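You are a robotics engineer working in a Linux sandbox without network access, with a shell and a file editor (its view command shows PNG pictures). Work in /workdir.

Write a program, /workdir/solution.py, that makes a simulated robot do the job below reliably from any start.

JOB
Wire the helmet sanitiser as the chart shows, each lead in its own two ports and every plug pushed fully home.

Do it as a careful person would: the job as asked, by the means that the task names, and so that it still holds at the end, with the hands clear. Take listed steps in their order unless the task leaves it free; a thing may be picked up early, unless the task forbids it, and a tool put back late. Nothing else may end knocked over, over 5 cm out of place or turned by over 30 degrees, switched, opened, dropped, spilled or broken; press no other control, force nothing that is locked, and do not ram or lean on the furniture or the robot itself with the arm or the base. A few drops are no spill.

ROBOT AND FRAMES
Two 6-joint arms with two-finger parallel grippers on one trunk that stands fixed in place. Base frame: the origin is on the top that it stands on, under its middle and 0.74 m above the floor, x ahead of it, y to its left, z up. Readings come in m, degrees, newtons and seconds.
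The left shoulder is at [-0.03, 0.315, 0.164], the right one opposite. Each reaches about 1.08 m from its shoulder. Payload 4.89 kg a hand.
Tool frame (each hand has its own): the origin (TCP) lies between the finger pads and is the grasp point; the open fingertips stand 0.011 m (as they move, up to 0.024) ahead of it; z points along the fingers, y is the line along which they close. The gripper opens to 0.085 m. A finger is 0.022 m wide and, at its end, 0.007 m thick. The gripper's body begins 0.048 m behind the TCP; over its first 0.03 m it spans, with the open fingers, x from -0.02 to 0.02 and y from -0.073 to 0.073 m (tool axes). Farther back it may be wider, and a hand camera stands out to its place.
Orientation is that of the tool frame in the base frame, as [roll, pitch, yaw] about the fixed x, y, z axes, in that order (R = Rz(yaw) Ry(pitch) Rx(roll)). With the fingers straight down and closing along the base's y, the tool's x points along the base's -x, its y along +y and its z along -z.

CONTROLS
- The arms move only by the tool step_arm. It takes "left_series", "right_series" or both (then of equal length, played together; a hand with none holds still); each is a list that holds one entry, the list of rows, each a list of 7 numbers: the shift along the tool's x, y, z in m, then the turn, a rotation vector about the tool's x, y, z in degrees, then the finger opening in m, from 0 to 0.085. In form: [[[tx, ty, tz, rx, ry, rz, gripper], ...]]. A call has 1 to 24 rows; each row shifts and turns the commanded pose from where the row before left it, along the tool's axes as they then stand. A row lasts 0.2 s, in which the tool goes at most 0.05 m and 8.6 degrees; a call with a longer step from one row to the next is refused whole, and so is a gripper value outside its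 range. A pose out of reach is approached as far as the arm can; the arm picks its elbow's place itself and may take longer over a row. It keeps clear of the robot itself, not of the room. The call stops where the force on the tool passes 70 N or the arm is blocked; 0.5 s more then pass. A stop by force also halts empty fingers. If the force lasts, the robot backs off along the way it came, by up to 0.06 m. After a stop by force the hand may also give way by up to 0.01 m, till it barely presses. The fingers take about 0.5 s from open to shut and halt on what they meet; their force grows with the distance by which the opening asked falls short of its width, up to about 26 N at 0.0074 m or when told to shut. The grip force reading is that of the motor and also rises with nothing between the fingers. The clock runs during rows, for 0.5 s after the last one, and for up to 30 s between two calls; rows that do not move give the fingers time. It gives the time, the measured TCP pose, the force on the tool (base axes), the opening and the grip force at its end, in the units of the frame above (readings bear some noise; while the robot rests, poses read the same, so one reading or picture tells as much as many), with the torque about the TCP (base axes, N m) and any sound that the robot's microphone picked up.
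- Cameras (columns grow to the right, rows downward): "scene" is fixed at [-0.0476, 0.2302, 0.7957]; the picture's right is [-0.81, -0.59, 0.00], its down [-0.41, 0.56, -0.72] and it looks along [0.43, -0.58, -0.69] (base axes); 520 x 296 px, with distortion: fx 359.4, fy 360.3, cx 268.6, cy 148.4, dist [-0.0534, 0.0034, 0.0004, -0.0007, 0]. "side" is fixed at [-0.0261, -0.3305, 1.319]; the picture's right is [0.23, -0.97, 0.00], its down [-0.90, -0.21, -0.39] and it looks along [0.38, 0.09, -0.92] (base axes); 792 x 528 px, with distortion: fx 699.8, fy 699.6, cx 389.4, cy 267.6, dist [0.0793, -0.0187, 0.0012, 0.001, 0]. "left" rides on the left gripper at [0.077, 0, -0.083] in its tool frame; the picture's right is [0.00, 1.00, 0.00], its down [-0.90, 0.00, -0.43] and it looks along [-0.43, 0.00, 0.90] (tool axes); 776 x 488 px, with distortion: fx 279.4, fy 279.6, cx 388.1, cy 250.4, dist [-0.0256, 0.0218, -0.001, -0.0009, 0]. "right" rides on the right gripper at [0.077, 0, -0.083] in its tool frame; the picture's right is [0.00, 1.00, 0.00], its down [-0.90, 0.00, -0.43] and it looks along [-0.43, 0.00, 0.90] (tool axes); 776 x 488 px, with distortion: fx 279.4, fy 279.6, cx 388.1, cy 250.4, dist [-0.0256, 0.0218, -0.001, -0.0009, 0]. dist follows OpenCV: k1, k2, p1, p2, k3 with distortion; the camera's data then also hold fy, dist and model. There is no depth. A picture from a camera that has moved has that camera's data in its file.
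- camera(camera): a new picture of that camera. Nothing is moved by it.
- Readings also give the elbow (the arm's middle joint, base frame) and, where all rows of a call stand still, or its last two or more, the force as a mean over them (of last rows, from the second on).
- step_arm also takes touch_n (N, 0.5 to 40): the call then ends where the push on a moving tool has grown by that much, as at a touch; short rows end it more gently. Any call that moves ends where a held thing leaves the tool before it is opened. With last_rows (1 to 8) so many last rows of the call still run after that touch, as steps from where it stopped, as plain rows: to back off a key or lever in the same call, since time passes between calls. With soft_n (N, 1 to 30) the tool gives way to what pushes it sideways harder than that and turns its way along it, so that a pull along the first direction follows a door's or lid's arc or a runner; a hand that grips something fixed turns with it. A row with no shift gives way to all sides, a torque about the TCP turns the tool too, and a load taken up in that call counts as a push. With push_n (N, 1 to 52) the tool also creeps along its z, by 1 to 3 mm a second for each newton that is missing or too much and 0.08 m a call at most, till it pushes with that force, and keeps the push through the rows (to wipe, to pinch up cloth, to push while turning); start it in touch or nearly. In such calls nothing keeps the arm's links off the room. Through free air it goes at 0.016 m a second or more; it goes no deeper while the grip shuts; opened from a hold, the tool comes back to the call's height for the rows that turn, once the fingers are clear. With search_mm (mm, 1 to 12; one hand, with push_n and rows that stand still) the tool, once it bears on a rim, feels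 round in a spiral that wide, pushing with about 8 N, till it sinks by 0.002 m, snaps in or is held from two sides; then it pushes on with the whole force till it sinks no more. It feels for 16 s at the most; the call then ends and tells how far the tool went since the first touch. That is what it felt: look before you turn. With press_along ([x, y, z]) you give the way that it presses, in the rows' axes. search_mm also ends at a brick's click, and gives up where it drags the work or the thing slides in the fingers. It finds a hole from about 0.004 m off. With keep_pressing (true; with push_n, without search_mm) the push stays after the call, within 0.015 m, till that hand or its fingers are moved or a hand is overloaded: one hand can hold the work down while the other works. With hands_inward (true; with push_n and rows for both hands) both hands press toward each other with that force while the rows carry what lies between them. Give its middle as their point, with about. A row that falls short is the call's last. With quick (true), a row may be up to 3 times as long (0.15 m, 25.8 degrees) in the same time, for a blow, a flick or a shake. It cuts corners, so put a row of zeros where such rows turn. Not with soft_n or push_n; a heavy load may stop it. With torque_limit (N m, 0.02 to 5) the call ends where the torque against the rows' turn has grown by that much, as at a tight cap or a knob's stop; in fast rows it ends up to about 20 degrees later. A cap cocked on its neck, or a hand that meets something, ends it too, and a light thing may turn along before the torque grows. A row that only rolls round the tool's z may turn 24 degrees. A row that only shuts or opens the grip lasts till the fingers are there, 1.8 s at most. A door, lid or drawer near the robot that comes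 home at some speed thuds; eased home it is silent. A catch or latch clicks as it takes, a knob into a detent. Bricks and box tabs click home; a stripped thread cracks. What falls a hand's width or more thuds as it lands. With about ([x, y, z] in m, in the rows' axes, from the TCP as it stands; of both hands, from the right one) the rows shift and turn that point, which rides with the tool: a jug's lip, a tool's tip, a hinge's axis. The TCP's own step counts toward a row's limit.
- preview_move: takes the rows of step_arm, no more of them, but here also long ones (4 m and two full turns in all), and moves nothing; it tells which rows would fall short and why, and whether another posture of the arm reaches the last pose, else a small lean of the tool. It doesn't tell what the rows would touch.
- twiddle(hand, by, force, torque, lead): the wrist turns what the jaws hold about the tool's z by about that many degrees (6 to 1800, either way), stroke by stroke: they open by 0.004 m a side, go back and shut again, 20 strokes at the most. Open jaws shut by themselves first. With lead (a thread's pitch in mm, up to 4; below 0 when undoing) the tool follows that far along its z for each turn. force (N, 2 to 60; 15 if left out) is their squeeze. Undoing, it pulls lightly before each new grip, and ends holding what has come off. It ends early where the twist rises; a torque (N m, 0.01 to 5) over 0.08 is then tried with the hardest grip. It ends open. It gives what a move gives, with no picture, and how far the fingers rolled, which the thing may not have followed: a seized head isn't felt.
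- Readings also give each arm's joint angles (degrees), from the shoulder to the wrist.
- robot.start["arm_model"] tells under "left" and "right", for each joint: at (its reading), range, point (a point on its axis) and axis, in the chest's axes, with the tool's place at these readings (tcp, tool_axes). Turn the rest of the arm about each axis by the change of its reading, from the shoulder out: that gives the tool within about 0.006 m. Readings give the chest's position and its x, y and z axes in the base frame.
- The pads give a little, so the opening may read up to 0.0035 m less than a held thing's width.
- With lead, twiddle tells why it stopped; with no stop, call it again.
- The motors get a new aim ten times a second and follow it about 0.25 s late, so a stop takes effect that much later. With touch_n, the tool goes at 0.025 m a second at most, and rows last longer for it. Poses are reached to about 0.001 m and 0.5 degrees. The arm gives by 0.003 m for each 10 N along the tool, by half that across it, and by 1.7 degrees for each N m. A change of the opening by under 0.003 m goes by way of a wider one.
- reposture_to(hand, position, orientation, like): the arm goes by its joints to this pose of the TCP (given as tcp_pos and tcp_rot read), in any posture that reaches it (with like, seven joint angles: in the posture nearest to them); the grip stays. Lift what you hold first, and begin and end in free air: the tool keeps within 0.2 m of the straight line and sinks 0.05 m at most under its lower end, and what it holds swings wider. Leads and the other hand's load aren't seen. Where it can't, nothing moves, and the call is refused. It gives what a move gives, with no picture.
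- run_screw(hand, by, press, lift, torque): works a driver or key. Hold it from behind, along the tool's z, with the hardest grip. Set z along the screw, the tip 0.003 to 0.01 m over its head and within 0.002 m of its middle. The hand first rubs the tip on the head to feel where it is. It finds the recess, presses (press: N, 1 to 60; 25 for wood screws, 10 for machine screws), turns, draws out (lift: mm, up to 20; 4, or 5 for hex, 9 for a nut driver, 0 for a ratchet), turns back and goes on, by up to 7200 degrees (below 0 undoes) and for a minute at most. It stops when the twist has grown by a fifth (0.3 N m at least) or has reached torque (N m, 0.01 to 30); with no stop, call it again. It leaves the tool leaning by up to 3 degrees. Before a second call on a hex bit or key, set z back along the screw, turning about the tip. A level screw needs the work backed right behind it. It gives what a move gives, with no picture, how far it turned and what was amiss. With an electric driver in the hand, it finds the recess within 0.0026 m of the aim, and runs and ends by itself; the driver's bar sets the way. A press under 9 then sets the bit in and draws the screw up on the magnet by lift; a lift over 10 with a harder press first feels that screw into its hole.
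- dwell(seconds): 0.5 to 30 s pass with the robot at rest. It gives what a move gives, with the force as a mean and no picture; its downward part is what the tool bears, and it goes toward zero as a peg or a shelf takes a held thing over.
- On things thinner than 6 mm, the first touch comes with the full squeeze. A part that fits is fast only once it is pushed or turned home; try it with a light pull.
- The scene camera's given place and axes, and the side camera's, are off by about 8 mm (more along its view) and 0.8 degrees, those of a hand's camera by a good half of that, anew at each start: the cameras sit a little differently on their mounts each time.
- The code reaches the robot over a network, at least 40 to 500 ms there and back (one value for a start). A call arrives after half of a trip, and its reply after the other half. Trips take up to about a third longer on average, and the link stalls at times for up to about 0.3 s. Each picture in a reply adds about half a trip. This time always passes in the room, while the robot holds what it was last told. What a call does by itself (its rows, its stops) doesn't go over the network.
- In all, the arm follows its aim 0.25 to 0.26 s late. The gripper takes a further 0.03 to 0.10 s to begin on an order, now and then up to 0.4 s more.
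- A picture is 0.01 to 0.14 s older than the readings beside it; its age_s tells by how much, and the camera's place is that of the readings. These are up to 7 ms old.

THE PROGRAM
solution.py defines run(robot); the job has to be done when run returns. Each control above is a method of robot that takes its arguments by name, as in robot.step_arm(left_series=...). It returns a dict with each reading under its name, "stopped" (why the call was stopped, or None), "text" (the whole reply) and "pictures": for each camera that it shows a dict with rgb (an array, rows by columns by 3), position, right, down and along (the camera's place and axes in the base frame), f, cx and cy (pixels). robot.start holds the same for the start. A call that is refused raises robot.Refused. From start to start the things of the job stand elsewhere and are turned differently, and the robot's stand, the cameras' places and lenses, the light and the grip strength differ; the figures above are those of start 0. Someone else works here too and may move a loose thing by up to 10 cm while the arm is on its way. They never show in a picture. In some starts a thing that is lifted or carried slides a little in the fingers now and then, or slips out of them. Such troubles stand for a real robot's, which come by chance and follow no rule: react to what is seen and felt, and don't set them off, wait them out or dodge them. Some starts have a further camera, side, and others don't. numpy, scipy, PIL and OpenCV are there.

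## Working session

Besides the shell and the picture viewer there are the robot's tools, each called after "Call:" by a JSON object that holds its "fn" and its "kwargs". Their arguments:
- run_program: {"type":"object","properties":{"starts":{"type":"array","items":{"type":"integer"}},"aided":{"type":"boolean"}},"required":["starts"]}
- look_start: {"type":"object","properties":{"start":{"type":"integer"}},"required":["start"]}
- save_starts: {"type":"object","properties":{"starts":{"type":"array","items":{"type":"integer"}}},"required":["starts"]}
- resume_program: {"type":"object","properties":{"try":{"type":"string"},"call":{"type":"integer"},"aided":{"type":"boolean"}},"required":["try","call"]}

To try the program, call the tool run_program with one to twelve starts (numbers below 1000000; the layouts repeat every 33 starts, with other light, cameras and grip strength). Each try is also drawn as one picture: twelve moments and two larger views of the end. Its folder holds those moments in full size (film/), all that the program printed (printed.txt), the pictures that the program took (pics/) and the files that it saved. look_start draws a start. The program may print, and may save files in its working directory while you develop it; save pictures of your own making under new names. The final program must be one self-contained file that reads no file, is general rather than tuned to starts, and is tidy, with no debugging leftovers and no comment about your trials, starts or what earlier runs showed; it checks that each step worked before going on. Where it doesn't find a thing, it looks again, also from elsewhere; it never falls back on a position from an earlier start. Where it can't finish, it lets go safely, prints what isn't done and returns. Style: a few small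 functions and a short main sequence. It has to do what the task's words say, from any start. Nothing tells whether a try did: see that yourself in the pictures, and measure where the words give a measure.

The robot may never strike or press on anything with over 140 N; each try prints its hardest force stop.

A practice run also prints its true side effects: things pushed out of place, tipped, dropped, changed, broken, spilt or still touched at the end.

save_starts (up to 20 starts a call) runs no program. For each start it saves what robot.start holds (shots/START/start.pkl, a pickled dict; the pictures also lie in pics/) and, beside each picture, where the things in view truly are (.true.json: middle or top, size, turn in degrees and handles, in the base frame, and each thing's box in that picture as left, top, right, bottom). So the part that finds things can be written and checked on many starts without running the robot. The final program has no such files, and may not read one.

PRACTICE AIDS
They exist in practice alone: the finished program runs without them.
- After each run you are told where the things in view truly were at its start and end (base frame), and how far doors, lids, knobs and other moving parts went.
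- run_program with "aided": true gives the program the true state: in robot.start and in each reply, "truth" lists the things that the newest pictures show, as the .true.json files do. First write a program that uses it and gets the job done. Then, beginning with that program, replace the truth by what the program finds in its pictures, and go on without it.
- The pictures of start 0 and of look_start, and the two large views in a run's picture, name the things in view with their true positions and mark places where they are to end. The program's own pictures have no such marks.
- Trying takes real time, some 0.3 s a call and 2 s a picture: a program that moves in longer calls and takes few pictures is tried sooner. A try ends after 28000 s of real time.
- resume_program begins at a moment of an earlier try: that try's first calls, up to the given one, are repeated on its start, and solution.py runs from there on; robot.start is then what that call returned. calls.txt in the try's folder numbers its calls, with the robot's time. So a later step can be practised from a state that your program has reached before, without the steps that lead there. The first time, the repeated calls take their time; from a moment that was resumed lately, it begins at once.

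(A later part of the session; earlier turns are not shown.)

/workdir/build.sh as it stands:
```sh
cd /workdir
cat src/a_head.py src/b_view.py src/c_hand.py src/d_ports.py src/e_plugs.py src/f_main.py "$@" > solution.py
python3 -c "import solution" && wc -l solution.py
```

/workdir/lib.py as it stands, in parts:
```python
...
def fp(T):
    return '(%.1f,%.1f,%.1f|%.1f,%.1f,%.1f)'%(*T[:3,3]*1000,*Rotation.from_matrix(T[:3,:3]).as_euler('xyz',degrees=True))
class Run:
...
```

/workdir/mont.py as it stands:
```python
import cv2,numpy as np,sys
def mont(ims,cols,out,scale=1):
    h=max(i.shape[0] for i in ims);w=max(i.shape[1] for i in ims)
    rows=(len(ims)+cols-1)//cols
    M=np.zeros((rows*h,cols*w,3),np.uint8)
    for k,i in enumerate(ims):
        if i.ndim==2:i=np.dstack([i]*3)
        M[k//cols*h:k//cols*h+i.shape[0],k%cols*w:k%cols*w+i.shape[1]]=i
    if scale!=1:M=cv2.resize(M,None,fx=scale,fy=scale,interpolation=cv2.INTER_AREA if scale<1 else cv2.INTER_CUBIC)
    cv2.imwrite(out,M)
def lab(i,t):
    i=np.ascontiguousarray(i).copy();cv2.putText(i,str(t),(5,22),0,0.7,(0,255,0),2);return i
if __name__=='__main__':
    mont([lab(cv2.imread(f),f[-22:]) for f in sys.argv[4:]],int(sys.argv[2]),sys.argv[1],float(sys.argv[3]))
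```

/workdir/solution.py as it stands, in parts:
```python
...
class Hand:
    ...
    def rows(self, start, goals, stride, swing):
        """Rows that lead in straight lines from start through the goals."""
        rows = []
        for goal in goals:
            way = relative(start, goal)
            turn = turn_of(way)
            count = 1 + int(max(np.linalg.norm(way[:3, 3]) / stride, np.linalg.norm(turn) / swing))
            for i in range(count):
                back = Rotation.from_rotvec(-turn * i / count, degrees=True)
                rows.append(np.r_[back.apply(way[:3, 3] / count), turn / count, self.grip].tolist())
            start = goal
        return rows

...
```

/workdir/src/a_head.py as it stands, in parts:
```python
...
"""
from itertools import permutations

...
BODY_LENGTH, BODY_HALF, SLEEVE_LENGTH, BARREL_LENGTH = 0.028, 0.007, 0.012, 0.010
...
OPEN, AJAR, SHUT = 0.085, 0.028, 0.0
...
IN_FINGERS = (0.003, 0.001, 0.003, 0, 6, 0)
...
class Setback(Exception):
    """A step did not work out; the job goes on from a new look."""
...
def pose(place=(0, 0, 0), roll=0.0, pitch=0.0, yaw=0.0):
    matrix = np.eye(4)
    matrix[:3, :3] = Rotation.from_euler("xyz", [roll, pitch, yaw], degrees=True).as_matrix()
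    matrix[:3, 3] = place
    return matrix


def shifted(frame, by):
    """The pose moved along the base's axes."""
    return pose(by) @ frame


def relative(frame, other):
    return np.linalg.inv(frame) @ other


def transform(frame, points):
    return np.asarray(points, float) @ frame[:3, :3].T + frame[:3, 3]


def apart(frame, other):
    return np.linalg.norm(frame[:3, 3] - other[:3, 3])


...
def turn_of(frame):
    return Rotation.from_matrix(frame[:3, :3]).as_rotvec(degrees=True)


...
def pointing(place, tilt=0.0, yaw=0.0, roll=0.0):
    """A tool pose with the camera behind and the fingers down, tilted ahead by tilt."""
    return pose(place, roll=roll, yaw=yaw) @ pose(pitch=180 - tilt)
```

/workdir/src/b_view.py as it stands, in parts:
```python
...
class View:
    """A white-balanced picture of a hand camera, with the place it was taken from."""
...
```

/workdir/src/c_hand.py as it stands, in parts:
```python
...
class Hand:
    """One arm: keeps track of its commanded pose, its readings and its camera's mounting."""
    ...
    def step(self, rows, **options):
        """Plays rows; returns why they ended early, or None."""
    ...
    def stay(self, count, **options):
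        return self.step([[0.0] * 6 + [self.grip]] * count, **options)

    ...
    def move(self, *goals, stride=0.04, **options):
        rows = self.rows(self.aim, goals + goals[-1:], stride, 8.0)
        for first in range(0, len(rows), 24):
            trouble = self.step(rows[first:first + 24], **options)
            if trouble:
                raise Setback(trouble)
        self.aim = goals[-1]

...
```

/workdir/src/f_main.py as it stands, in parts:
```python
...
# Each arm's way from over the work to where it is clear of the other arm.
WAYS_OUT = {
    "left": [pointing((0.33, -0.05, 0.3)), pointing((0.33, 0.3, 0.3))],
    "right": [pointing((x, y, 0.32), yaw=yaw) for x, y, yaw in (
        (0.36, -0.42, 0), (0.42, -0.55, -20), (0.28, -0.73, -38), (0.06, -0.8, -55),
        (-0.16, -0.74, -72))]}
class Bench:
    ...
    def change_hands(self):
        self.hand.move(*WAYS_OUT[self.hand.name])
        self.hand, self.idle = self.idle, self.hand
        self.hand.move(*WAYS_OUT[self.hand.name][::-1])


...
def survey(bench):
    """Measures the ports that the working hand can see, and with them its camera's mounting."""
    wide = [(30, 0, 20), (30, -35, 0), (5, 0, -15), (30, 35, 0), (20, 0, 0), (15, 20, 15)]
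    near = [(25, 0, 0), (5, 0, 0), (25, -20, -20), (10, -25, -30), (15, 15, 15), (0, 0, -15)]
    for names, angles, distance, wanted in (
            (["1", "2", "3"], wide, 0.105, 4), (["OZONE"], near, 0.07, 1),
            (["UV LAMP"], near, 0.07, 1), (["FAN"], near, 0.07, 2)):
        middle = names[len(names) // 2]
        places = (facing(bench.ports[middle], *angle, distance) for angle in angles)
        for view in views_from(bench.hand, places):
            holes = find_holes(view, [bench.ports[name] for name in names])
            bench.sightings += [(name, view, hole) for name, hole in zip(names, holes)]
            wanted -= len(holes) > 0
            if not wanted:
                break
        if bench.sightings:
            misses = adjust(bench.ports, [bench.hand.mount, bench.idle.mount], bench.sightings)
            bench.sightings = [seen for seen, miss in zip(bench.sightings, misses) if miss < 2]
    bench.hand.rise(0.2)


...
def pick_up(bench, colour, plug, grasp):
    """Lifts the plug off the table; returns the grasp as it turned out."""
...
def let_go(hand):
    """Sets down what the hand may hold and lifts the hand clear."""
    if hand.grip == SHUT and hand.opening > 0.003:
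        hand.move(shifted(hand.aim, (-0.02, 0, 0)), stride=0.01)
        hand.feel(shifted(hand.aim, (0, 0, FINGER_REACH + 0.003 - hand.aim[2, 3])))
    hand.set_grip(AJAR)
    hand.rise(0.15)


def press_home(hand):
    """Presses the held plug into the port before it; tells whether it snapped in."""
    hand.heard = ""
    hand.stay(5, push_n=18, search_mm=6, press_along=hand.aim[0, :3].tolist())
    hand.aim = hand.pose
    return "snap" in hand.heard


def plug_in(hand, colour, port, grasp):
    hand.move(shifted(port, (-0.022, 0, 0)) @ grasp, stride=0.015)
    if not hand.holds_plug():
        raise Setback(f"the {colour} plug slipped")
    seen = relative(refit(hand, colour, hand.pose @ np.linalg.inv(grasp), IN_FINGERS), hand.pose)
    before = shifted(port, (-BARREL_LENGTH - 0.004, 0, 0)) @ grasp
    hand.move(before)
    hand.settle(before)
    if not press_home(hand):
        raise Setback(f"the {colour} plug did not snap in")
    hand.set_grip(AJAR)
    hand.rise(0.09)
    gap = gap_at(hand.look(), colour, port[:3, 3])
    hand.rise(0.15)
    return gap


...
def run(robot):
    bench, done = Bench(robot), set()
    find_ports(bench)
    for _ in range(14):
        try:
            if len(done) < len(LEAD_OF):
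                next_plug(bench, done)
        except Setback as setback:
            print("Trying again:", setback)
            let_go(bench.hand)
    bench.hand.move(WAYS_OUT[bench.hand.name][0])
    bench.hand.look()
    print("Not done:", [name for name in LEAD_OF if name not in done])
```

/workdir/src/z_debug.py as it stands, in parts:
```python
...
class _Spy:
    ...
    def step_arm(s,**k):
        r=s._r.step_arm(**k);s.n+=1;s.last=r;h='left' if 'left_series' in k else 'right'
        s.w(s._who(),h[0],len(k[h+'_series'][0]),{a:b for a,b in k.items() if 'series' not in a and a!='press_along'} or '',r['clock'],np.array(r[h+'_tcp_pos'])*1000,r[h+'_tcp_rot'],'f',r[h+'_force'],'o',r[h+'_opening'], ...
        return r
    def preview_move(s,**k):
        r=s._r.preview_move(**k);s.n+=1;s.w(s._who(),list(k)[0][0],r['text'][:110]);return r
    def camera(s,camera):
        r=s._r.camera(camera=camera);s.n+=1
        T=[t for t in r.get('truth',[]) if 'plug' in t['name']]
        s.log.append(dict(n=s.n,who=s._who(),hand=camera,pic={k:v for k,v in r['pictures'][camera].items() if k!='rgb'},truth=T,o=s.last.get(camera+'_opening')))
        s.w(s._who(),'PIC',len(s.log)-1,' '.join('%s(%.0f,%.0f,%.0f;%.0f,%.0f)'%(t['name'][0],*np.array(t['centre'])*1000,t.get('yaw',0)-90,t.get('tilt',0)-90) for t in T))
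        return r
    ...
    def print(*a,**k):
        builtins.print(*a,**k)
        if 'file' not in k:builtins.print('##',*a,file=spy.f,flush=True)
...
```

Call:
{"fn": "run_program", "kwargs": {"starts": [0,23,1,4,5], "aided": true}}

```text
start 0: the program ran to its end; ended at 240 s after 218 calls; force stops 0; side effects: none; picture: runs/010_start0/film.png
truly, at the start (base frame, m): red lead middle [0.251, -0.245, 0.003]; red plug middle [0.372, -0.013, 0.007], turned 91.0 degrees; red plug middle [0.38, -0.473, 0.007], turned 91.0 degrees; yellow lead middle [0.298, -0.233, 0.003]; yellow plug middle [0.376, -0.066, 0.007], turned 90.0 degrees; yellow plug middle [0.41, -0.393, 0.007], turned 93.0 degrees; blue lead middle [0.297, -0.204, 0.005]; blue plug middle [0.373, -0.109, 0.007], turned 86.0 degrees; blue plug middle [0.364, -0.305, 0.007], turned 89.0 degrees; wiring chart middle [0.642, -0.202, 0.303], turned -91.0 degrees; worn pad middle [0.355, 0.152, 0.021], turned -90.0 degrees; pad board middle [0.355, 0.152, 0.004], turned -90.0 degrees; polisher leaflet middle [0.641, 0.25, 0.303], turned -90.0 degrees; spindle thumb nut middle [0.38, 0.3, 0.109], turned -90.0 degrees; clamp flange middle [0.38, 0.3, 0.097], turned -90.0 degrees; new pad middle [0.38, 0.3, 0.081], turned -90.0 degrees
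truly, at the end (base frame, m): red lead middle [0.284, -0.257, 0.011]; red plug middle [0.425, -0.09, 0.04], turned 89.0 degrees; red plug middle [0.425, -0.465, 0.04], turned 90.0 degrees; yellow lead middle [0.31, -0.089, 0.018]; yellow plug middle [0.425, 0.035, 0.04], turned 90.0 degrees; yellow plug middle [0.425, -0.2, 0.04], turned 90.0 degrees; blue lead middle [0.35, -0.235, 0.027]; blue plug middle [0.425, -0.145, 0.04], turned 90.0 degrees; blue plug middle [0.425, -0.325, 0.04], turned 90.0 degrees; spindle thumb nut middle [0.38, 0.3, 0.109], turned -90.0 degrees; clamp flange middle [0.38, 0.3, 0.097], turned -90.0 degrees; new pad middle [0.38, 0.3, 0.081], turned -90.0 degrees; spindle polisher middle [0.38, 0.3, 0.058], turned -90.0 degrees; polisher leaflet middle [0.641, 0.25, 0.303], turned -90.0 degrees; worn pad middle [0.355, 0.152, 0.021], turned -90.0 degrees; pad board middle [0.355, 0.152, 0.004], turned -90.0 degrees
Not done: []

start 23: the program crashed; ended at 28 s after 26 calls; force stops 0; side effects: none; picture: runs/010_start23/film.png
truly, at the start (base frame, m): red lead middle [0.097, -0.067, 0.003]; red plug middle [0.259, 0.138, 0.007], turned 80.0 degrees; red plug middle [0.182, -0.315, 0.007], turned 80.0 degrees; yellow lead middle [0.162, -0.11, 0.003]; yellow plug middle [0.266, 0.051, 0.007], turned 88.0 degrees; yellow plug middle [0.253, -0.279, 0.007], turned 88.0 degrees; blue lead middle [0.185, -0.093, 0.003]; blue plug middle [0.275, -0.009, 0.007], turned 78.0 degrees; blue plug middle [0.235, -0.205, 0.007], turned 78.0 degrees; wiring chart middle [0.541, -0.12, 0.303], turned -90.0 degrees; polisher leaflet middle [0.541, 0.35, 0.303], turned -90.0 degrees; worn pad middle [0.255, 0.252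, 0.021], turned -90.0 degrees
truly, at the end (base frame, m): red lead middle [0.097, -0.067, 0.003]; red plug middle [0.259, 0.138, 0.007], turned 80.0 degrees; red plug middle [0.182, -0.315, 0.007], turned 80.0 degrees; yellow lead middle [0.162, -0.11, 0.003]; yellow plug middle [0.266, 0.051, 0.007], turned 88.0 degrees; yellow plug middle [0.253, -0.279, 0.007], turned 88.0 degrees; blue lead middle [0.185, -0.093, 0.003]; blue plug middle [0.275, -0.009, 0.007], turned 78.0 degrees; blue plug middle [0.235, -0.205, 0.007], turned 78.0 degrees; polisher leaflet middle [0.541, 0.35, 0.303], turned -90.0 degrees; spindle thumb nut middle [0.28, 0.4, 0.109], turned -90.0 degrees; clamp flange middle [0.28, 0.4, 0.097], turned -90.0 degrees; new pad middle [0.28, 0.4, 0.081], turned -90.0 degrees; worn pad middle [0.255, 0.252, 0.021], turned -90.0 degrees; spindle polisher middle [0.28, 0.4, 0.058], turned -90.0 degrees; wiring chart middle [0.541, -0.12, 0.303], turned -90.0 degrees
Traceback (most recent call last):
  File "solution.py", line 792, in run
    try:_run(spy)
        ~~~~^^^^^
  File "solution.py", line 702, in run
    find_ports(bench)
    ~~~~~~~~~~^^^^^^^
  File "solution.py", line 482, in find_ports
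    survey(bench)
    ~~~~~~^^^^^^^
  File "solution.py", line 467, in survey
    for view in views_from(bench.hand, places):
                ~~~~~~~~~~^^^^^^^^^^^^^^^^^^^^
  File "solution.py", line 434, in views_from
    hand.move(place)
    ~~~~~~~~~^^^^^^^
  File "solution.py", line 180, in move
    raise Setback(trouble)
<run_path>.Setback: right hand out of reach, approached as far as the arm can

start 1: the program ran to its end; ended at 241 s after 209 calls; force stops 0; side effects: none; picture: runs/010_start1/film.png
truly, at the start (base frame, m): red lead middle [0.144, -0.103, 0.003]; red plug middle [0.275, 0.124, 0.007], turned 88.0 degrees; red plug middle [0.263, -0.336, 0.007], turned 88.0 degrees; yellow lead middle [0.234, -0.113, 0.005]; yellow plug middle [0.313, 0.076, 0.007], turned 96.0 degrees; yellow plug middle [0.345, -0.252, 0.007], turned 96.0 degrees; blue lead middle [0.196, -0.045, 0.004]; blue plug middle [0.245, 0.068, 0.007], turned 102.0 degrees; blue plug middle [0.286, -0.128, 0.007], turned 102.0 degrees; wiring chart middle [0.59, -0.125, 0.303], turned -89.0 degrees; polisher leaflet middle [0.591, 0.35, 0.303], turned -90.0 degrees
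truly, at the end (base frame, m): red lead middle [0.26, -0.214, 0.015]; red plug middle [0.375, 0.01, 0.04], turned 90.0 degrees; red plug middle [0.375, -0.365, 0.04], turned 90.0 degrees; yellow lead middle [0.264, -0.01, 0.018]; yellow plug middle [0.375, 0.135, 0.04], turned 90.0 degrees; yellow plug middle [0.375, -0.1, 0.04], turned 90.0 degrees; blue lead middle [0.299, -0.134, 0.026]; blue plug middle [0.375, -0.045, 0.04], turned 90.0 degrees; blue plug middle [0.375, -0.225, 0.04], turned 90.0 degrees; wiring chart middle [0.59, -0.125, 0.303], turned -89.0 degrees; worn pad middle [0.305, 0.252, 0.021], turned -90.0 degrees; pad board middle [0.305, 0.252, 0.004], turned -90.0 degrees
Not done: []

start 4: the program crashed; ended at 82 s after 59 calls; force stops 0; side effects: none; picture: runs/010_start4/film.png
truly, at the start (base frame, m): red lead middle [0.234, -0.199, 0.003]; red plug middle [0.338, 0.041, 0.007], turned 95.0 degrees; red plug middle [0.38, -0.417, 0.007], turned 95.0 degrees; yellow lead middle [0.298, -0.183, 0.003]; yellow plug middle [0.374, -0.007, 0.007], turned 97.0 degrees; yellow plug middle [0.415, -0.334, 0.007], turned 97.0 degrees; blue lead middle [0.324, -0.165, 0.003]; blue plug middle [0.378, -0.055, 0.007], turned 99.0 degrees; blue plug middle [0.41, -0.253, 0.007], turned 99.0 degrees; wiring chart middle [0.647, -0.153, 0.303], turned -91.0 degrees; polisher leaflet middle [0.641, 0.3, 0.303], turned -90.0 degrees; worn pad middle [0.355, 0.202, 0.021], turned -90.0 degrees
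truly, at the end (base frame, m): red lead middle [0.234, -0.199, 0.003]; red plug middle [0.338, 0.041, 0.007], turned 95.0 degrees; red plug middle [0.38, -0.417, 0.007], turned 95.0 degrees; yellow lead middle [0.298, -0.183, 0.003]; yellow plug middle [0.374, -0.007, 0.007], turned 97.0 degrees; yellow plug middle [0.415, -0.334, 0.007], turned 97.0 degrees; blue lead middle [0.324, -0.165, 0.003]; blue plug middle [0.378, -0.055, 0.007], turned 99.0 degrees; blue plug middle [0.41, -0.253, 0.007], turned 99.0 degrees; wiring chart middle [0.647, -0.153, 0.303], turned -91.0 degrees
Traceback (most recent call last):
  File "solution.py", line 792, in run
    try:_run(spy)
        ~~~~^^^^^
  File "solution.py", line 702, in run
    find_ports(bench)
    ~~~~~~~~~~^^^^^^^
  File "solution.py", line 485, in find_ports
    survey(bench)
    ~~~~~~^^^^^^^
  File "solution.py", line 476, in survey
    bench.hand.rise(0.2)
    ~~~~~~~~~~~~~~~^^^^^
  File "solution.py", line 184, in rise
    self.move(shifted(self.aim, (-0.004, 0, max(0.0, height - self.aim[2, 3]))), stride=0.02)
    ~~~~~~~~~^^^^^^^^^^^^^^^^^^^^^^^^^^^^^^^^^^^^^^^^^^^^^^^^^^^^^^^^^^^^^^^^^^^^^^^^^^^^^^^^
  File "solution.py", line 180, in move
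    raise Setback(trouble)
<run_path>.Setback: left hand out of reach, approached as far as the arm can

start 5: the program ran to its end; ended at 232 s after 207 calls; force stops 0; side effects: none; picture: runs/010_start5/film.png
truly, at the start (base frame, m): red lead middle [0.237, -0.111, 0.003]; red plug middle [0.411, 0.083, 0.007], turned 81.0 degrees; red plug middle [0.323, -0.369, 0.007], turned 75.0 degrees; yellow lead middle [0.255, -0.128, 0.003]; yellow plug middle [0.352, 0.041, 0.007], turned 92.0 degrees; yellow plug middle [0.354, -0.29, 0.007], turned 91.0 degrees; blue lead middle [0.308, -0.121, 0.003]; blue plug middle [0.389, -0.029, 0.007], turned 84.0 degrees; blue plug middle [0.368, -0.228, 0.007], turned 84.0 degrees; wiring chart middle [0.647, -0.147, 0.303], turned -90.0 degrees; worn pad middle [0.355, 0.252, 0.021], turned -90.0 degrees; polisher leaflet middle [0.641, 0.35, 0.303], turned -90.0 degrees; pad board middle [0.355, 0.252, 0.004], turned -90.0 degrees
truly, at the end (base frame, m): red lead middle [0.288, -0.154, 0.012]; red plug middle [0.425, 0.01, 0.041], turned 90.0 degrees; red plug middle [0.425, -0.365, 0.04], turned 90.0 degrees; yellow lead middle [0.312, 0.007, 0.018]; yellow plug middle [0.425, 0.135, 0.04], turned 90.0 degrees; yellow plug middle [0.425, -0.1, 0.04], turned 90.0 degrees; blue lead middle [0.35, -0.135, 0.026]; blue plug middle [0.425, -0.045, 0.04], turned 90.0 degrees; blue plug middle [0.425, -0.225, 0.04], turned 90.0 degrees; wiring chart middle [0.647, -0.147, 0.303], turned -90.0 degrees; worn pad middle [0.355, 0.252, 0.021], turned -90.0 degrees; pad board middle [0.355, 0.252, 0.004], turned -90.0 degrees
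Not done: []
```

```bash
cd /workdir && tail -n 9 runs/010_start23/trace.txt | grep -v PIC| cut -c1-330; echo; tail -n 6 runs/010_start4/trace.txt | grep -v PIC | cut -c1-330; for s in 1 5; do echo == $s; grep -E "press_home|gap_at [a-z]+ [-0-9N]" runs/010_start$s/trace.txt | sed 's/move<press_home<plug_in//; s/press_home<plug_in<next_plug//; s/{.push_n[^}]*}/S/; s/stopped in.*now th//' | cut -c1-200 | head -20; done; grep -h "plug_in<next_plug PIC" runs/010_start{0,1,5}/trace.txt | grep -v refit | awk 'NR%6==0'
```

```text
20   # adjust [339.3 135.1  40. ] [339.8  10.   40.6] [339.6 -44.8  40.4] [339.3 -99.6  40.2] [ 346.1 -227.3   40. ] [ 346.1 -367.3   40. ] res 0.16 0.34 [ 3.1 -0.2  1.4 -0.1 -0.5  0.4]
21 reaches<views_from<survey r every row is in reach
22 move<views_from<survey r 11  25.6 [ 292.6 -228.1  103.5] [-179.9, 24.8, 180.0] f [-0.5, -0.7, -0.5] o 0.0851 0.0  
23   # find_holes 1
23   # adjust [339.3 135.1  40. ] [339.8  10.   40.6] [339.6 -44.8  40.4] [339.3 -99.6  40.2] [ 340.  -224.9   40. ] [ 346.1 -367.3   40. ] res 0.15 0.34 [ 3.1 -0.2  1.4 -0.1 -0.5  0.4]
24 reaches<views_from<survey r right hand would fall short: row 1, 2, 3, 4, 5, 6, 7, 8, 9, 10 (row 1: the arm would meet the robot's body; sh
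25 reaches<views_from<survey r every row is in reach
26 move<views_from<survey r 5  27.4 [ 292.5 -233.9  103.6] [-179.9, 24.3, 179.9] f [0.5, -0.5, 0.1] o 0.0851 0.0  {'right hand out of reach, approached as far as the arm can': "row 1 (row 1: the arm would meet the robot's body; short by 0.028 m and 4.0 degrees)"}

56 reaches<views_from<survey l every row is in reach
57 move<views_from<survey l 4  79.4 [ 389.4 -415.4  109.6] [179.9, 5.1, 179.8] f [-0.1, 0.3, 0.2] o 0.0852 0.1  
58   # find_holes 1
58   # adjust [440.   85.4  40. ] [439.7 -39.4  40.7] [439.6 -94.6  40.4] [ 439.4 -149.8   40.2] [ 439.8 -274.8   40.2] [ 440.3 -414.7   40.2] res 0.19 0.49 [ 0.6  0.5 -0.  -0.4 -0.2  0.4]
59 move<rise<survey l 6  82.2 [ 385.9 -413.6  180.8] [-179.9, 5.1, 179.8] f [1.1, 0.1, -0.3] o 0.0852 0.0  {'left hand out of reach, approached as far as the arm can': 'row 5 (row 5: joint 3 at its end (1 is at the shoulder); short by 0.019 m and 0.0 degrees)'}
== 1
76  l 5  82.6 [ 359.9 -365.5   60.6] [179.6, 7.6, -179.5] f [-1.1, -1.9, -1.0] o 0.0141 39.3  
77  l 3  83.8 [ 361.5 -365.3   60.8] [179.6, 7.5, -179.5] f [-4.9, -2.1, -0.4] o 0.0141 39.4  
78  l 3  85.1 [ 362.7 -365.3   60.9] [179.7, 7.4, -179.5] f [-9.7, 0.4, 0.3] o 0.0141 39.4  
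79  l 3  86.3 [ 365.7 -364.9   60.7] [179.8, 7.4, -179.6] f [-9.8, -1.3, 0.3] o 0.0141 40.1  
80  l 2  87.3 [ 367.8 -365.2   60.4] [179.8, 7.4, -179.6] f [-9.0, -1.7, 0.8] o 0.0141 39.8  {'heard': 'snap'}
81  l 2  88.4 [ 367.9 -365.2   60.5] [179.7, 7.3, -179.7] f [-14.5, 1.1, 2.9] o 0.0141 40.0  
82  l 2  89.4 [ 367.7 -365.2   60.3] [179.8, 7.7, -179.6] f [-2.6, -1.4, -0.7] o 0.0141 40.0  
85   # gap_at red -1.16
104  l 5 S 117.3 [368.2  10.5  60. ] [-180.0, 7.1, 179.3] f [0.2, -0.9, 0.8] o 0.0139 39.6  {'the left tool went since the first touch': [0.0069, 0.0001, 0.0002], 'heard': 'snap'}
107   # gap_at red -0.23
126  l 5  142.1 [360.4 135.4  60.4] [179.9, 7.5, 179.3] f [-3.8, -0.1, -2.4] o 0.014 40.2  
127  l 3  143.3 [362.3 135.6  60.7] [179.9, 7.2, 178.9] f [-8.4, -0.1, -2.0] o 0.014 40.4  
128  l 3  144.6 [363.8 135.7  60.8] [-179.9, 7.0, 178.9] f [-11.5, -0.9, -0.6] o 0.014 39.7  
129  l 3  145.8 [367.8 135.5  60.7] [179.9, 7.1, 179.1] f [-9.8, 1.8, -1.0] o 0.014 40.2  {'heard': 'snap'}
130  l 2  146.8 [367.9 135.4  60.8] [179.9, 6.9, 179.2] f [-15.2, 2.3, 0.8] o 0.014 39.5  
131  l 2  147.9 [367.9 135.5  60.8] [-180.0, 6.7, 179.1] f [-21.1, 1.1, 1.6] o 0.014 40.5  
132  l 2  148.9 [367.7 135.5  60.6] [179.9, 7.3, 179.2] f [-7.2, 1.6, -1.3] o 0.014 39.6  
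135   # gap_at yellow 0.24
154  l 5 S 177.4 [368.5 -45.   60.1] [179.8, 7.3, -179.9] f [-0.8, 0.5, -0.3] o 0.0139 39.6  {'the left tool went since the first touch': [0.0068, 0.0, 0.0003], 'heard': 'snap'}
157   # gap_at blue -0.18
== 5
76  l 5  79.2 [410.5 -44.9  60.9] [179.7, 7.6, 179.6] f [-2.5, 2.8, -2.7] o 0.0141 25.5  
77  l 3  80.5 [411.8 -44.9  60.8] [179.5, 7.5, 179.8] f [-6.2, 5.0, -1.4] o 0.0141 24.5  
78  l 3  81.7 [413.3 -45.2  60.9] [179.4, 7.4, 179.8] f [-10.7, 5.7, 1.6] o 0.0141 24.6  
79  l 3  82.9 [417.5 -45.   61.1] [179.5, 7.5, 179.8] f [-8.5, 6.7, 1.3] o 0.0141 24.4  {'heard': 'snap'}
80  l 2  83.9 [417.7 -45.   61.1] [179.5, 7.3, 179.7] f [-15.4, 5.4, 3.6] o 0.0141 24.6  
81  l 3  85.1 [417.9 -45.   61.1] [179.5, 7.0, 179.6] f [-22.9, 5.4, 3.6] o 0.0141 24.5  
82  l 2  86.1 [417.7 -45.   60.9] [179.5, 7.5, 179.7] f [-4.6, 6.5, -0.8] o 0.0141 24.9  
85   # gap_at blue 0.13
104  l 5 S 112.1 [ 417.6 -225.    60.5] [179.9, 7.3, -179.7] f [0.0, -0.5, 0.2] o 0.0139 24.2  {'the left tool went since the first touch': [0.007, 0.0001, 0.0003], 'heard': 'snap'}
107   # gap_at blue -0.54
125  l 5  135.3 [ 409.9 -364.6   60.1] [179.8, 7.7, 179.4] f [-2.3, 3.2, -0.7] o 0.014 24.9  
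126  l 3  136.6 [ 412.1 -365.    60. ] [179.6, 7.6, 179.5] f [-5.6, 4.3, 1.6] o 0.014 25.2  
127  l 3  137.8 [ 413.4 -364.7   60.1] [179.7, 7.5, 179.4] f [-9.8, 4.0, 2.9] o 0.014 24.2  
128  l 3  139.0 [ 416.8 -364.6   60.2] [179.8, 7.4, 179.2] f [-8.7, 2.0, 0.0] o 0.014 24.7  {'heard': 'snap'}
129  l 2  140.0 [ 418.  -364.6   60. ] [179.7, 7.3, 179.2] f [-9.7, 2.8, 0.2] o 0.014 24.9  
130  l 2  141.0 [ 418.2 -364.8   60.1] [179.6, 7.1, 179.4] f [-15.1, 5.5, 0.6] o 0.014 24.9  
131  l 2  142.0 [ 417.9 -364.7   59.8] [179.8, 7.8, 179.3] f [-1.9, 2.5, 1.1] o 0.014 24.6  
134   # gap_at red -1.08
152  l 5 S 168.8 [ 417.9 -100.1   60.4] [179.9, 7.0, -179.7] f [-1.2, 0.0, 0.4] o 0.014 24.8  {'the left tool went since the first touch': [0.007, 0.0002, 0.0003], 'heard': 'snap'}
155   # gap_at yellow 0.23
215 plug_in<next_plug PIC 52 r(425,-90,40;-1,-1) r(425,-465,40;0,0) y(425,35,40;0,0) y(425,-200,40;0,0) b(425,-145,40;0,-1) b(425,-325,40;0,0)
206 plug_in<next_plug PIC 52 r(375,10,40;0,0) r(375,-365,40;0,0) y(375,135,40;0,0) y(375,-100,40;0,0) b(375,-45,40;0,0) b(375,-225,40;0,-1)
204 plug_in<next_plug PIC 52 r(425,10,41;0,-1) r(425,-365,40;0,0) y(425,135,40;0,0) y(425,-100,40;0,0) b(425,-45,40;0,0) b(425,-225,40;0,0)
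```

```bash
cd /workdir && cat > src/y_exp.py <<'E'

def run(robot):
    np.set_printoptions(precision=3,suppress=True)
    R=Hand.__new__(Hand);R.robot=robot;R.name='right';R.grip=OPEN;R.heard=''
    R.stay(1);R.aim=R.pose
    goal=pointing((0.296,-0.367,0.11),5)
    for st in (1,0.04,0.015,0.015,0.007):
        r=robot.preview_move(right_series=[R.rows(R.aim,[goal],st,30)]);print(st,r['text'][:300])
    R.move(pointing((0.36,-0.2,0.3)),pointing((0.42,-0.6,0.3)))
    # true inner limit beyond the table's side, by moving inward
    for z in (0.3,0.2):
      for t in (8,0,-16):
        R.move(pointing((0.39,-0.46,z+.02),t))
        start=R.aim
        rows=R.rows(R.aim,[pointing((0.19,-0.46,z+.02),t)],0.01,8)
        r=robot.preview_move(right_series=[rows])
        R.step(rows);print(z,t,R.pose[:3,3],r['text'][:60])
        R.move(start)
E
sh build.sh src/y_exp.py; python3 - <<'E'
import pickle
s=pickle.load(open('/workdir/shots/0/start.pkl','rb'))
print(s['arm_model'])
for i in (1,2,23):
    s=pickle.load(open(f'/workdir/shots/{i}/start.pkl','rb'));print(s['chest position'],s['chest axes'],s['left_tcp_pos'],s['right_tcp_pos'])
E
```

```text
730 solution.py
{'left': {'at': [40.77, 7.44, 0.0, 84.88, 92.36, 90.0, 40.78], 'range': [[-170.0, 170.0], [-95.0, 112.0], [0.0, 0.0], [2.0, 164.0], [-66.0, 273.0], [-170.0, 170.0], [-175.0, 175.0]], 'point': [[0.06, 0.42, 0.0], [-0.0301, 0.3155, 0.0], [-0.0301, 0.3155, 0.0], [0.0971, 0.3788, 0.4215], [0.3937, 0.123, 0.4056], [0.3108, 0.0268, 0.4056], [0.3866, -0.0385, 0.3057]], 'axis': [[0.0, 0.0, -1.0], [0.653, 0.7574, 0.0], [0.0, 0.0, 0.0], [0.653, 0.7574, 0.0], [-0.653, -0.7574, 0.0], [0.7574, -0.653, 0.0007], [-0.0005, 0.0004, 1.0]], 'slides': [False, False, False, False, False, False, False], 'tcp': [0.3867, -0.0386, 0.1636],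 'tool_axes': [[-1.0, -0.0003, -0.0005], [-0.0003, 1.0, -0.0004], [0.0005, -0.0004, -1.0]]}, 'right': {'at': [-30.23, -20.33, 0.0, 106.65, 86.33, 90.0, -30.25], 'range': [[-170.0, 170.0], [-95.0, 112.0], [0.0, 0.0], [2.0, 164.0], [-66.0, 273.0], [-170.0, 170.0], [-175.0, 175.0]], 'point': [[0.06, -0.42, 0.0], [0.1295, -0.3008, 0.0], [0.1295, -0.3008, 0.0], [-0.064, -0.3396, 0.3986], [0.274, -0.5366, 0.4237], [0.3379, -0.4269, 0.4237], [0.4243, -0.4772, 0.3237]], 'axis': [[0.0, 0.0, 1.0], [0.5035, 0.864, 0.0], [0.0, 0.0, 0.0], [0.5035, 0.864, 0.0], [-0.5035, -0.864, 0.0], [-0.864, 0.5035, 0.0], [0.0, 0.0, -1.0]], 'slides': [False, False, False, False, False, False, False], 'tcp': [0.4243, -0.4772, 0.1816], 'tool_axes': [[-1.0, -0.0003, 0.0], [-0.0003, 1.0, 0.0], [0.0, 0.0, -1.0]]}}
[-0.0, 0.0001, 0.164] [[1.0, 0.0004, 0.0], [-0.0004, 1.0, 0.0], [0.0, 0.0, 1.0]] [0.4719, 0.0539, 0.3939] [0.5232, -0.4615, 0.3661]
[-0.0001, 0.0, 0.1639] [[1.0, 0.0, 0.0], [0.0, 1.0, 0.0], [0.0, 0.0, 1.0]] [0.4745, 0.022, 0.291] [0.5831, -0.4926, 0.3751]
[-0.0, 0.0001, 0.164] [[1.0, 0.0004, 0.0], [-0.0004, 1.0, 0.0], [0.0, 0.0, 1.0]] [0.3862, -0.0413, 0.3206] [0.4335, -0.5071, 0.3871]
```

Call:
{"fn": "resume_program", "kwargs": {"try": "010_start23", "call": 23}}

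```text
start 23: the program crashed; ended at 56 s after 20 calls; force stops 0; side effects: none; picture: runs/011_start23/film.png
truly, at the start (base frame, m): red lead middle [0.097, -0.067, 0.003]; red plug middle [0.259, 0.138, 0.007], turned 80.0 degrees; red plug middle [0.182, -0.315, 0.007], turned 80.0 degrees; yellow lead middle [0.162, -0.11, 0.003]; yellow plug middle [0.266, 0.051, 0.007], turned 88.0 degrees; yellow plug middle [0.253, -0.279, 0.007], turned 88.0 degrees; blue lead middle [0.185, -0.093, 0.003]; blue plug middle [0.275, -0.009, 0.007], turned 78.0 degrees; blue plug middle [0.235, -0.205, 0.007], turned 78.0 degrees; wiring chart middle [0.541, -0.12, 0.303], turned -90.0 degrees; polisher leaflet middle [0.541, 0.35, 0.303], turned -90.0 degrees; worn pad middle [0.255, 0.252, 0.021], turned -90.0 degrees
truly, at the end (base frame, m): red lead middle [0.097, -0.067, 0.003]; red plug middle [0.259, 0.138, 0.007], turned 80.0 degrees; red plug middle [0.182, -0.315, 0.007], turned 80.0 degrees; yellow lead middle [0.162, -0.11, 0.003]; yellow plug middle [0.266, 0.051, 0.007], turned 88.0 degrees; yellow plug middle [0.253, -0.279, 0.007], turned 88.0 degrees; blue lead middle [0.185, -0.093, 0.003]; blue plug middle [0.275, -0.009, 0.007], turned 78.0 degrees; blue plug middle [0.235, -0.205, 0.007], turned 78.0 degrees; polisher leaflet middle [0.541, 0.35, 0.303], turned -90.0 degrees; spindle thumb nut middle [0.28, 0.4, 0.109], turned -90.0 degrees; clamp flange middle [0.28, 0.4, 0.097], turned -90.0 degrees; new pad middle [0.28, 0.4, 0.081], turned -90.0 degrees; worn pad middle [0.255, 0.252, 0.021], turned -90.0 degrees; spindle polisher middle [0.28, 0.4, 0.058], turned -90.0 degrees; pad board middle [0.255, 0.252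, 0.004], turned -90.0 degrees
1 every row is in reach
0.04 every row is in reach
0.015 every row is in reach
0.015 every row is in reach
0.007 every row is in reach
0.3 8 [ 0.264 -0.46   0.317] right hand would fall short: row 14, 15, 16, 17, 18, 19, 20,
0.3 0 [ 0.228 -0.457  0.321] right hand would fall short: row 18, 19, 20, 21 (row 18: the
0.3 -16 [ 0.189 -0.461  0.319] every row is in reach
Traceback (most recent call last):
  File "solution.py", line 725, in run
    R.move(pointing((0.39,-0.46,z+.02),t))
    ~~~~~~^^^^^^^^^^^^^^^^^^^^^^^^^^^^^^^^
  File "solution.py", line 180, in move
    raise Setback(trouble)
<run_path>.Setback: right hand out of reach, approached as far as the arm can
```

```bash
cd /workdir && cat > src/c_hand.py <<'E'
# ---------------------------------------------------------------- moving a hand

def path(start, goals, stride, swing):
    """Poses in even steps along straight lines from start through the goals."""
    steps = [start]
    for goal in goals:
        start = steps[-1]
        way = relative(start, goal)
        turn = turn_of(way)
        count = 1 + int(max(apart(start, goal) / stride, np.linalg.norm(turn) / swing))
        for share in np.arange(1, count + 1) / count:
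            part = pose(share * way[:3, 3])
            part[:3, :3] = Rotation.from_rotvec(share * turn, degrees=True).as_matrix()
            steps.append(start @ part)
    return steps


class Hand:
    """One arm: keeps track of its commanded pose, its readings and its camera's mounting."""

    def __init__(self, robot, name):
        self.robot, self.name = robot, name
        self.foot = robot.start["arm_model"][name]["point"][0][:2]
        self.mount = np.zeros(6)
        self.grip = OPEN
        self.heard = ""
        self.read(robot.start)
        self.aim = self.pose
        picture = robot.start["pictures"][name]
        axes = np.column_stack([picture["right"], picture["down"], picture["along"]])
        angles = Rotation.from_matrix(axes).as_euler("xyz", degrees=True)
        self.camera = relative(self.pose, pose(picture["position"], *angles))

    def read(self, reply):
        self.pose = pose(reply[self.name + "_tcp_pos"], *reply[self.name + "_tcp_rot"])
        self.opening = reply[self.name + "_opening"]
        self.heard += str(reply.get("heard", ""))

    def series(self, steps):
        rows = [np.r_[way[:3, 3], turn_of(way), self.grip].tolist()
                for way in map(relative, steps, steps[1:])]
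        return {self.name + "_series": [rows]}

    def step(self, steps, **options):
        """Follows a path of up to 24 steps; returns why it ended early, or None."""
        reply = self.robot.step_arm(**self.series(steps), **options)
        self.read(reply)
        trouble = reply["stopped"] or next((key for key in reply if "out of reach" in key), None)
        self.aim = self.pose if trouble else steps[-1]
        return trouble

    def move(self, *goals, stride=0.04, **options):
        steps = path(self.aim, goals + goals[-1:], stride, 8.0)
        for first in range(0, len(steps) - 1, 24):
            trouble = self.step(steps[first:first + 25], **options)
            if trouble:
                raise Setback(trouble)

    def reaches(self, *goals):
        """Whether the arm can go through the goals, its wrist well away from its own foot."""
        finest_first = (path(self.aim, goals, 0.015 * n, 4.0 * n) for n in range(1, 45))
        steps = next(steps for steps in finest_first if len(steps) <= 25)
        wrists = np.array([transform(step, (0, 0, -0.242))[:2] for step in steps[1:]])
        if np.linalg.norm(wrists - self.foot, axis=1).min() < 0.245:
            return False
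        return not any("fall short" in key for key in self.robot.preview_move(**self.series(steps)))

    def set_grip(self, opening):
        self.grip = opening
        self.step([self.aim] * 3)

    def rise(self, height):
        self.move(shifted(self.aim, (-0.003, 0, max(0.0, height - self.aim[2, 3]))), stride=0.02)

    def feel(self, goal):
        """Goes down to the goal, or stops just over what it touches on the way."""
        try:
            self.move(goal, stride=0.005, touch_n=5)
        except Setback:
            self.move(shifted(self.pose, (0, 0, 0.001)))

    def settle(self, goal):
        """Takes up the joints' play by small corrections."""
        for _ in range(3):
            miss = goal[:3, 3] - self.pose[:3, 3]
            if np.abs(miss).max() < 0.001:
                return
            self.move(shifted(self.aim, np.clip(0.7 * miss, -0.003, 0.003)))

    def holds_plug(self):
        return abs(self.opening - 2 * BODY_HALF) < 0.002

    def look(self):
        picture = self.robot.camera(camera=self.name)["pictures"][self.name]
        return View(picture, self.pose @ self.camera, self.mount)


E
python3 - <<'E'
s=open('/workdir/src/f_main.py').read()
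s=s.replace('''WAYS_OUT = {
    "left": [pointing((0.33, -0.05, 0.3)), pointing((0.33, 0.3, 0.3))],
    "right": [pointing((x, y, 0.32), yaw=yaw) for x, y, yaw in (
        (0.36, -0.42, 0),''','''OVER_WORK = pointing((0.33, -0.12, 0.28))
WAYS_OUT = {
    "left": [pointing((0.33, 0.3, 0.3))],
    "right": [pointing((x, y, 0.32), yaw=yaw) for x, y, yaw in (
        (0.36, -0.42, 0),''')
s=s.replace("self.hand.move(*WAYS_OUT[self.hand.name])","self.hand.move(OVER_WORK, *WAYS_OUT[self.hand.name])").replace("[::-1])","[::-1], OVER_WORK)")
s=s.replace("    bench.hand.rise(0.2)\n","")
s=s.replace("            hand.move(place)\n            yield","            with suppress(Setback):\n                hand.move(place)\n            yield")
s=s.replace("near = [(25, 0, 0), (5, 0, 0), (25, -20, -20), (10, -25, -30), (15, 15, 15), (0, 0, -15)]","near = [(12, 0, 0), (25, -20, -20), (5, 0, -10), (10, -25, -30), (15, 15, 15), (0, 0, -20)]")
a=s.index("def press_home");b=s.index("def plug_in")
s=s[:a]+'''def press_home(hand, grasp):
    """Presses the held plug into the port before it; tells whether it snapped in."""
    hand.heard = ""
    tip = transform(np.linalg.inv(grasp), (0.004, 0, 0))
    hand.step([hand.aim] * 6, push_n=18, search_mm=6, press_along=hand.aim[0, :3].tolist(),
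              about=tip.tolist())
    hand.aim = hand.pose
    return "snap" in hand.heard


'''+s[b:]
s=s.replace("press_home(hand):","press_home(hand, grasp):")
s=s.replace("    hand.rise(0.15)\n    return gap","    return gap").replace("hand.rise(0.15)","hand.rise(0.09)")
s=s.replace("bench.hand.move(WAYS_OUT[bench.hand.name][0])","bench.hand.move(OVER_WORK)")
open('/workdir/src/f_main.py','w').write(s)
s=open('/workdir/src/a_head.py').read()
s=s.replace("from itertools","from contextlib import suppress\nfrom itertools")
open('/workdir/src/a_head.py','w').write(s)
s=open('/workdir/src/c_hand.py').read()
s=s.replace("self.grip].tolist()","self.grip].round(7).tolist()")
open('/workdir/src/c_hand.py','w').write(s)
E
cat > rep.py <<'E'
from lib import *
# summary of a batch: python3 rep.py 012
for d in sorted(glob.glob(f'runs/{sys.argv[1]}_start*'),key=lambda d:int(d.split('start')[1])):
    R=Run(d);tr=open(d+'/trace.txt').read()
    g=[float(x) for x in re.findall(r'set_grip<pick_up.* o 0\.01\d* ([\d.]+)',tr)]
    gaps=re.findall(r'# gap_at \w+ (\S+)',tr)
    print(d[5:],'grip %.0f'%np.median(g or [0]),'picks',len(g),'snaps',tr.count('snap\''),'heard',set(re.findall(r"'heard': '([^']*)",tr))-{'snap'} or '','maxgap',max([99 if x=='None' else float(x) for x in gaps] or [0]),'maxerr %.2f'%max([f['err'] for f in R.fits] or [0]),'hands',tr.count('change_hands<n')//3)
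    for f in R.fits:
        if f['freedom']==IN_FINGERS and R.log[f['i']]['truth']:
            mid=transform(f['guess'],(-0.015,0,0));t=min((t for t in R.log[f['i']]['truth'] if f['colour'] in t['name']),key=lambda t:np.linalg.norm(mid-t['centre']))
            e=(t['centre']-mid)*1000
            if abs(e).max()>1.6 or abs(t['tilt']-90)>1.5:print('    pic',f['i'],f['colour'],'true off',e,'tilt',t['tilt']-90,'yaw',t['yaw']-90,'fit',fp(relative(f['guess'],f['fit'])),'%.2f'%f['err'])
E
sh build.sh src/z_debug.py
```

```text
787 solution.py
```

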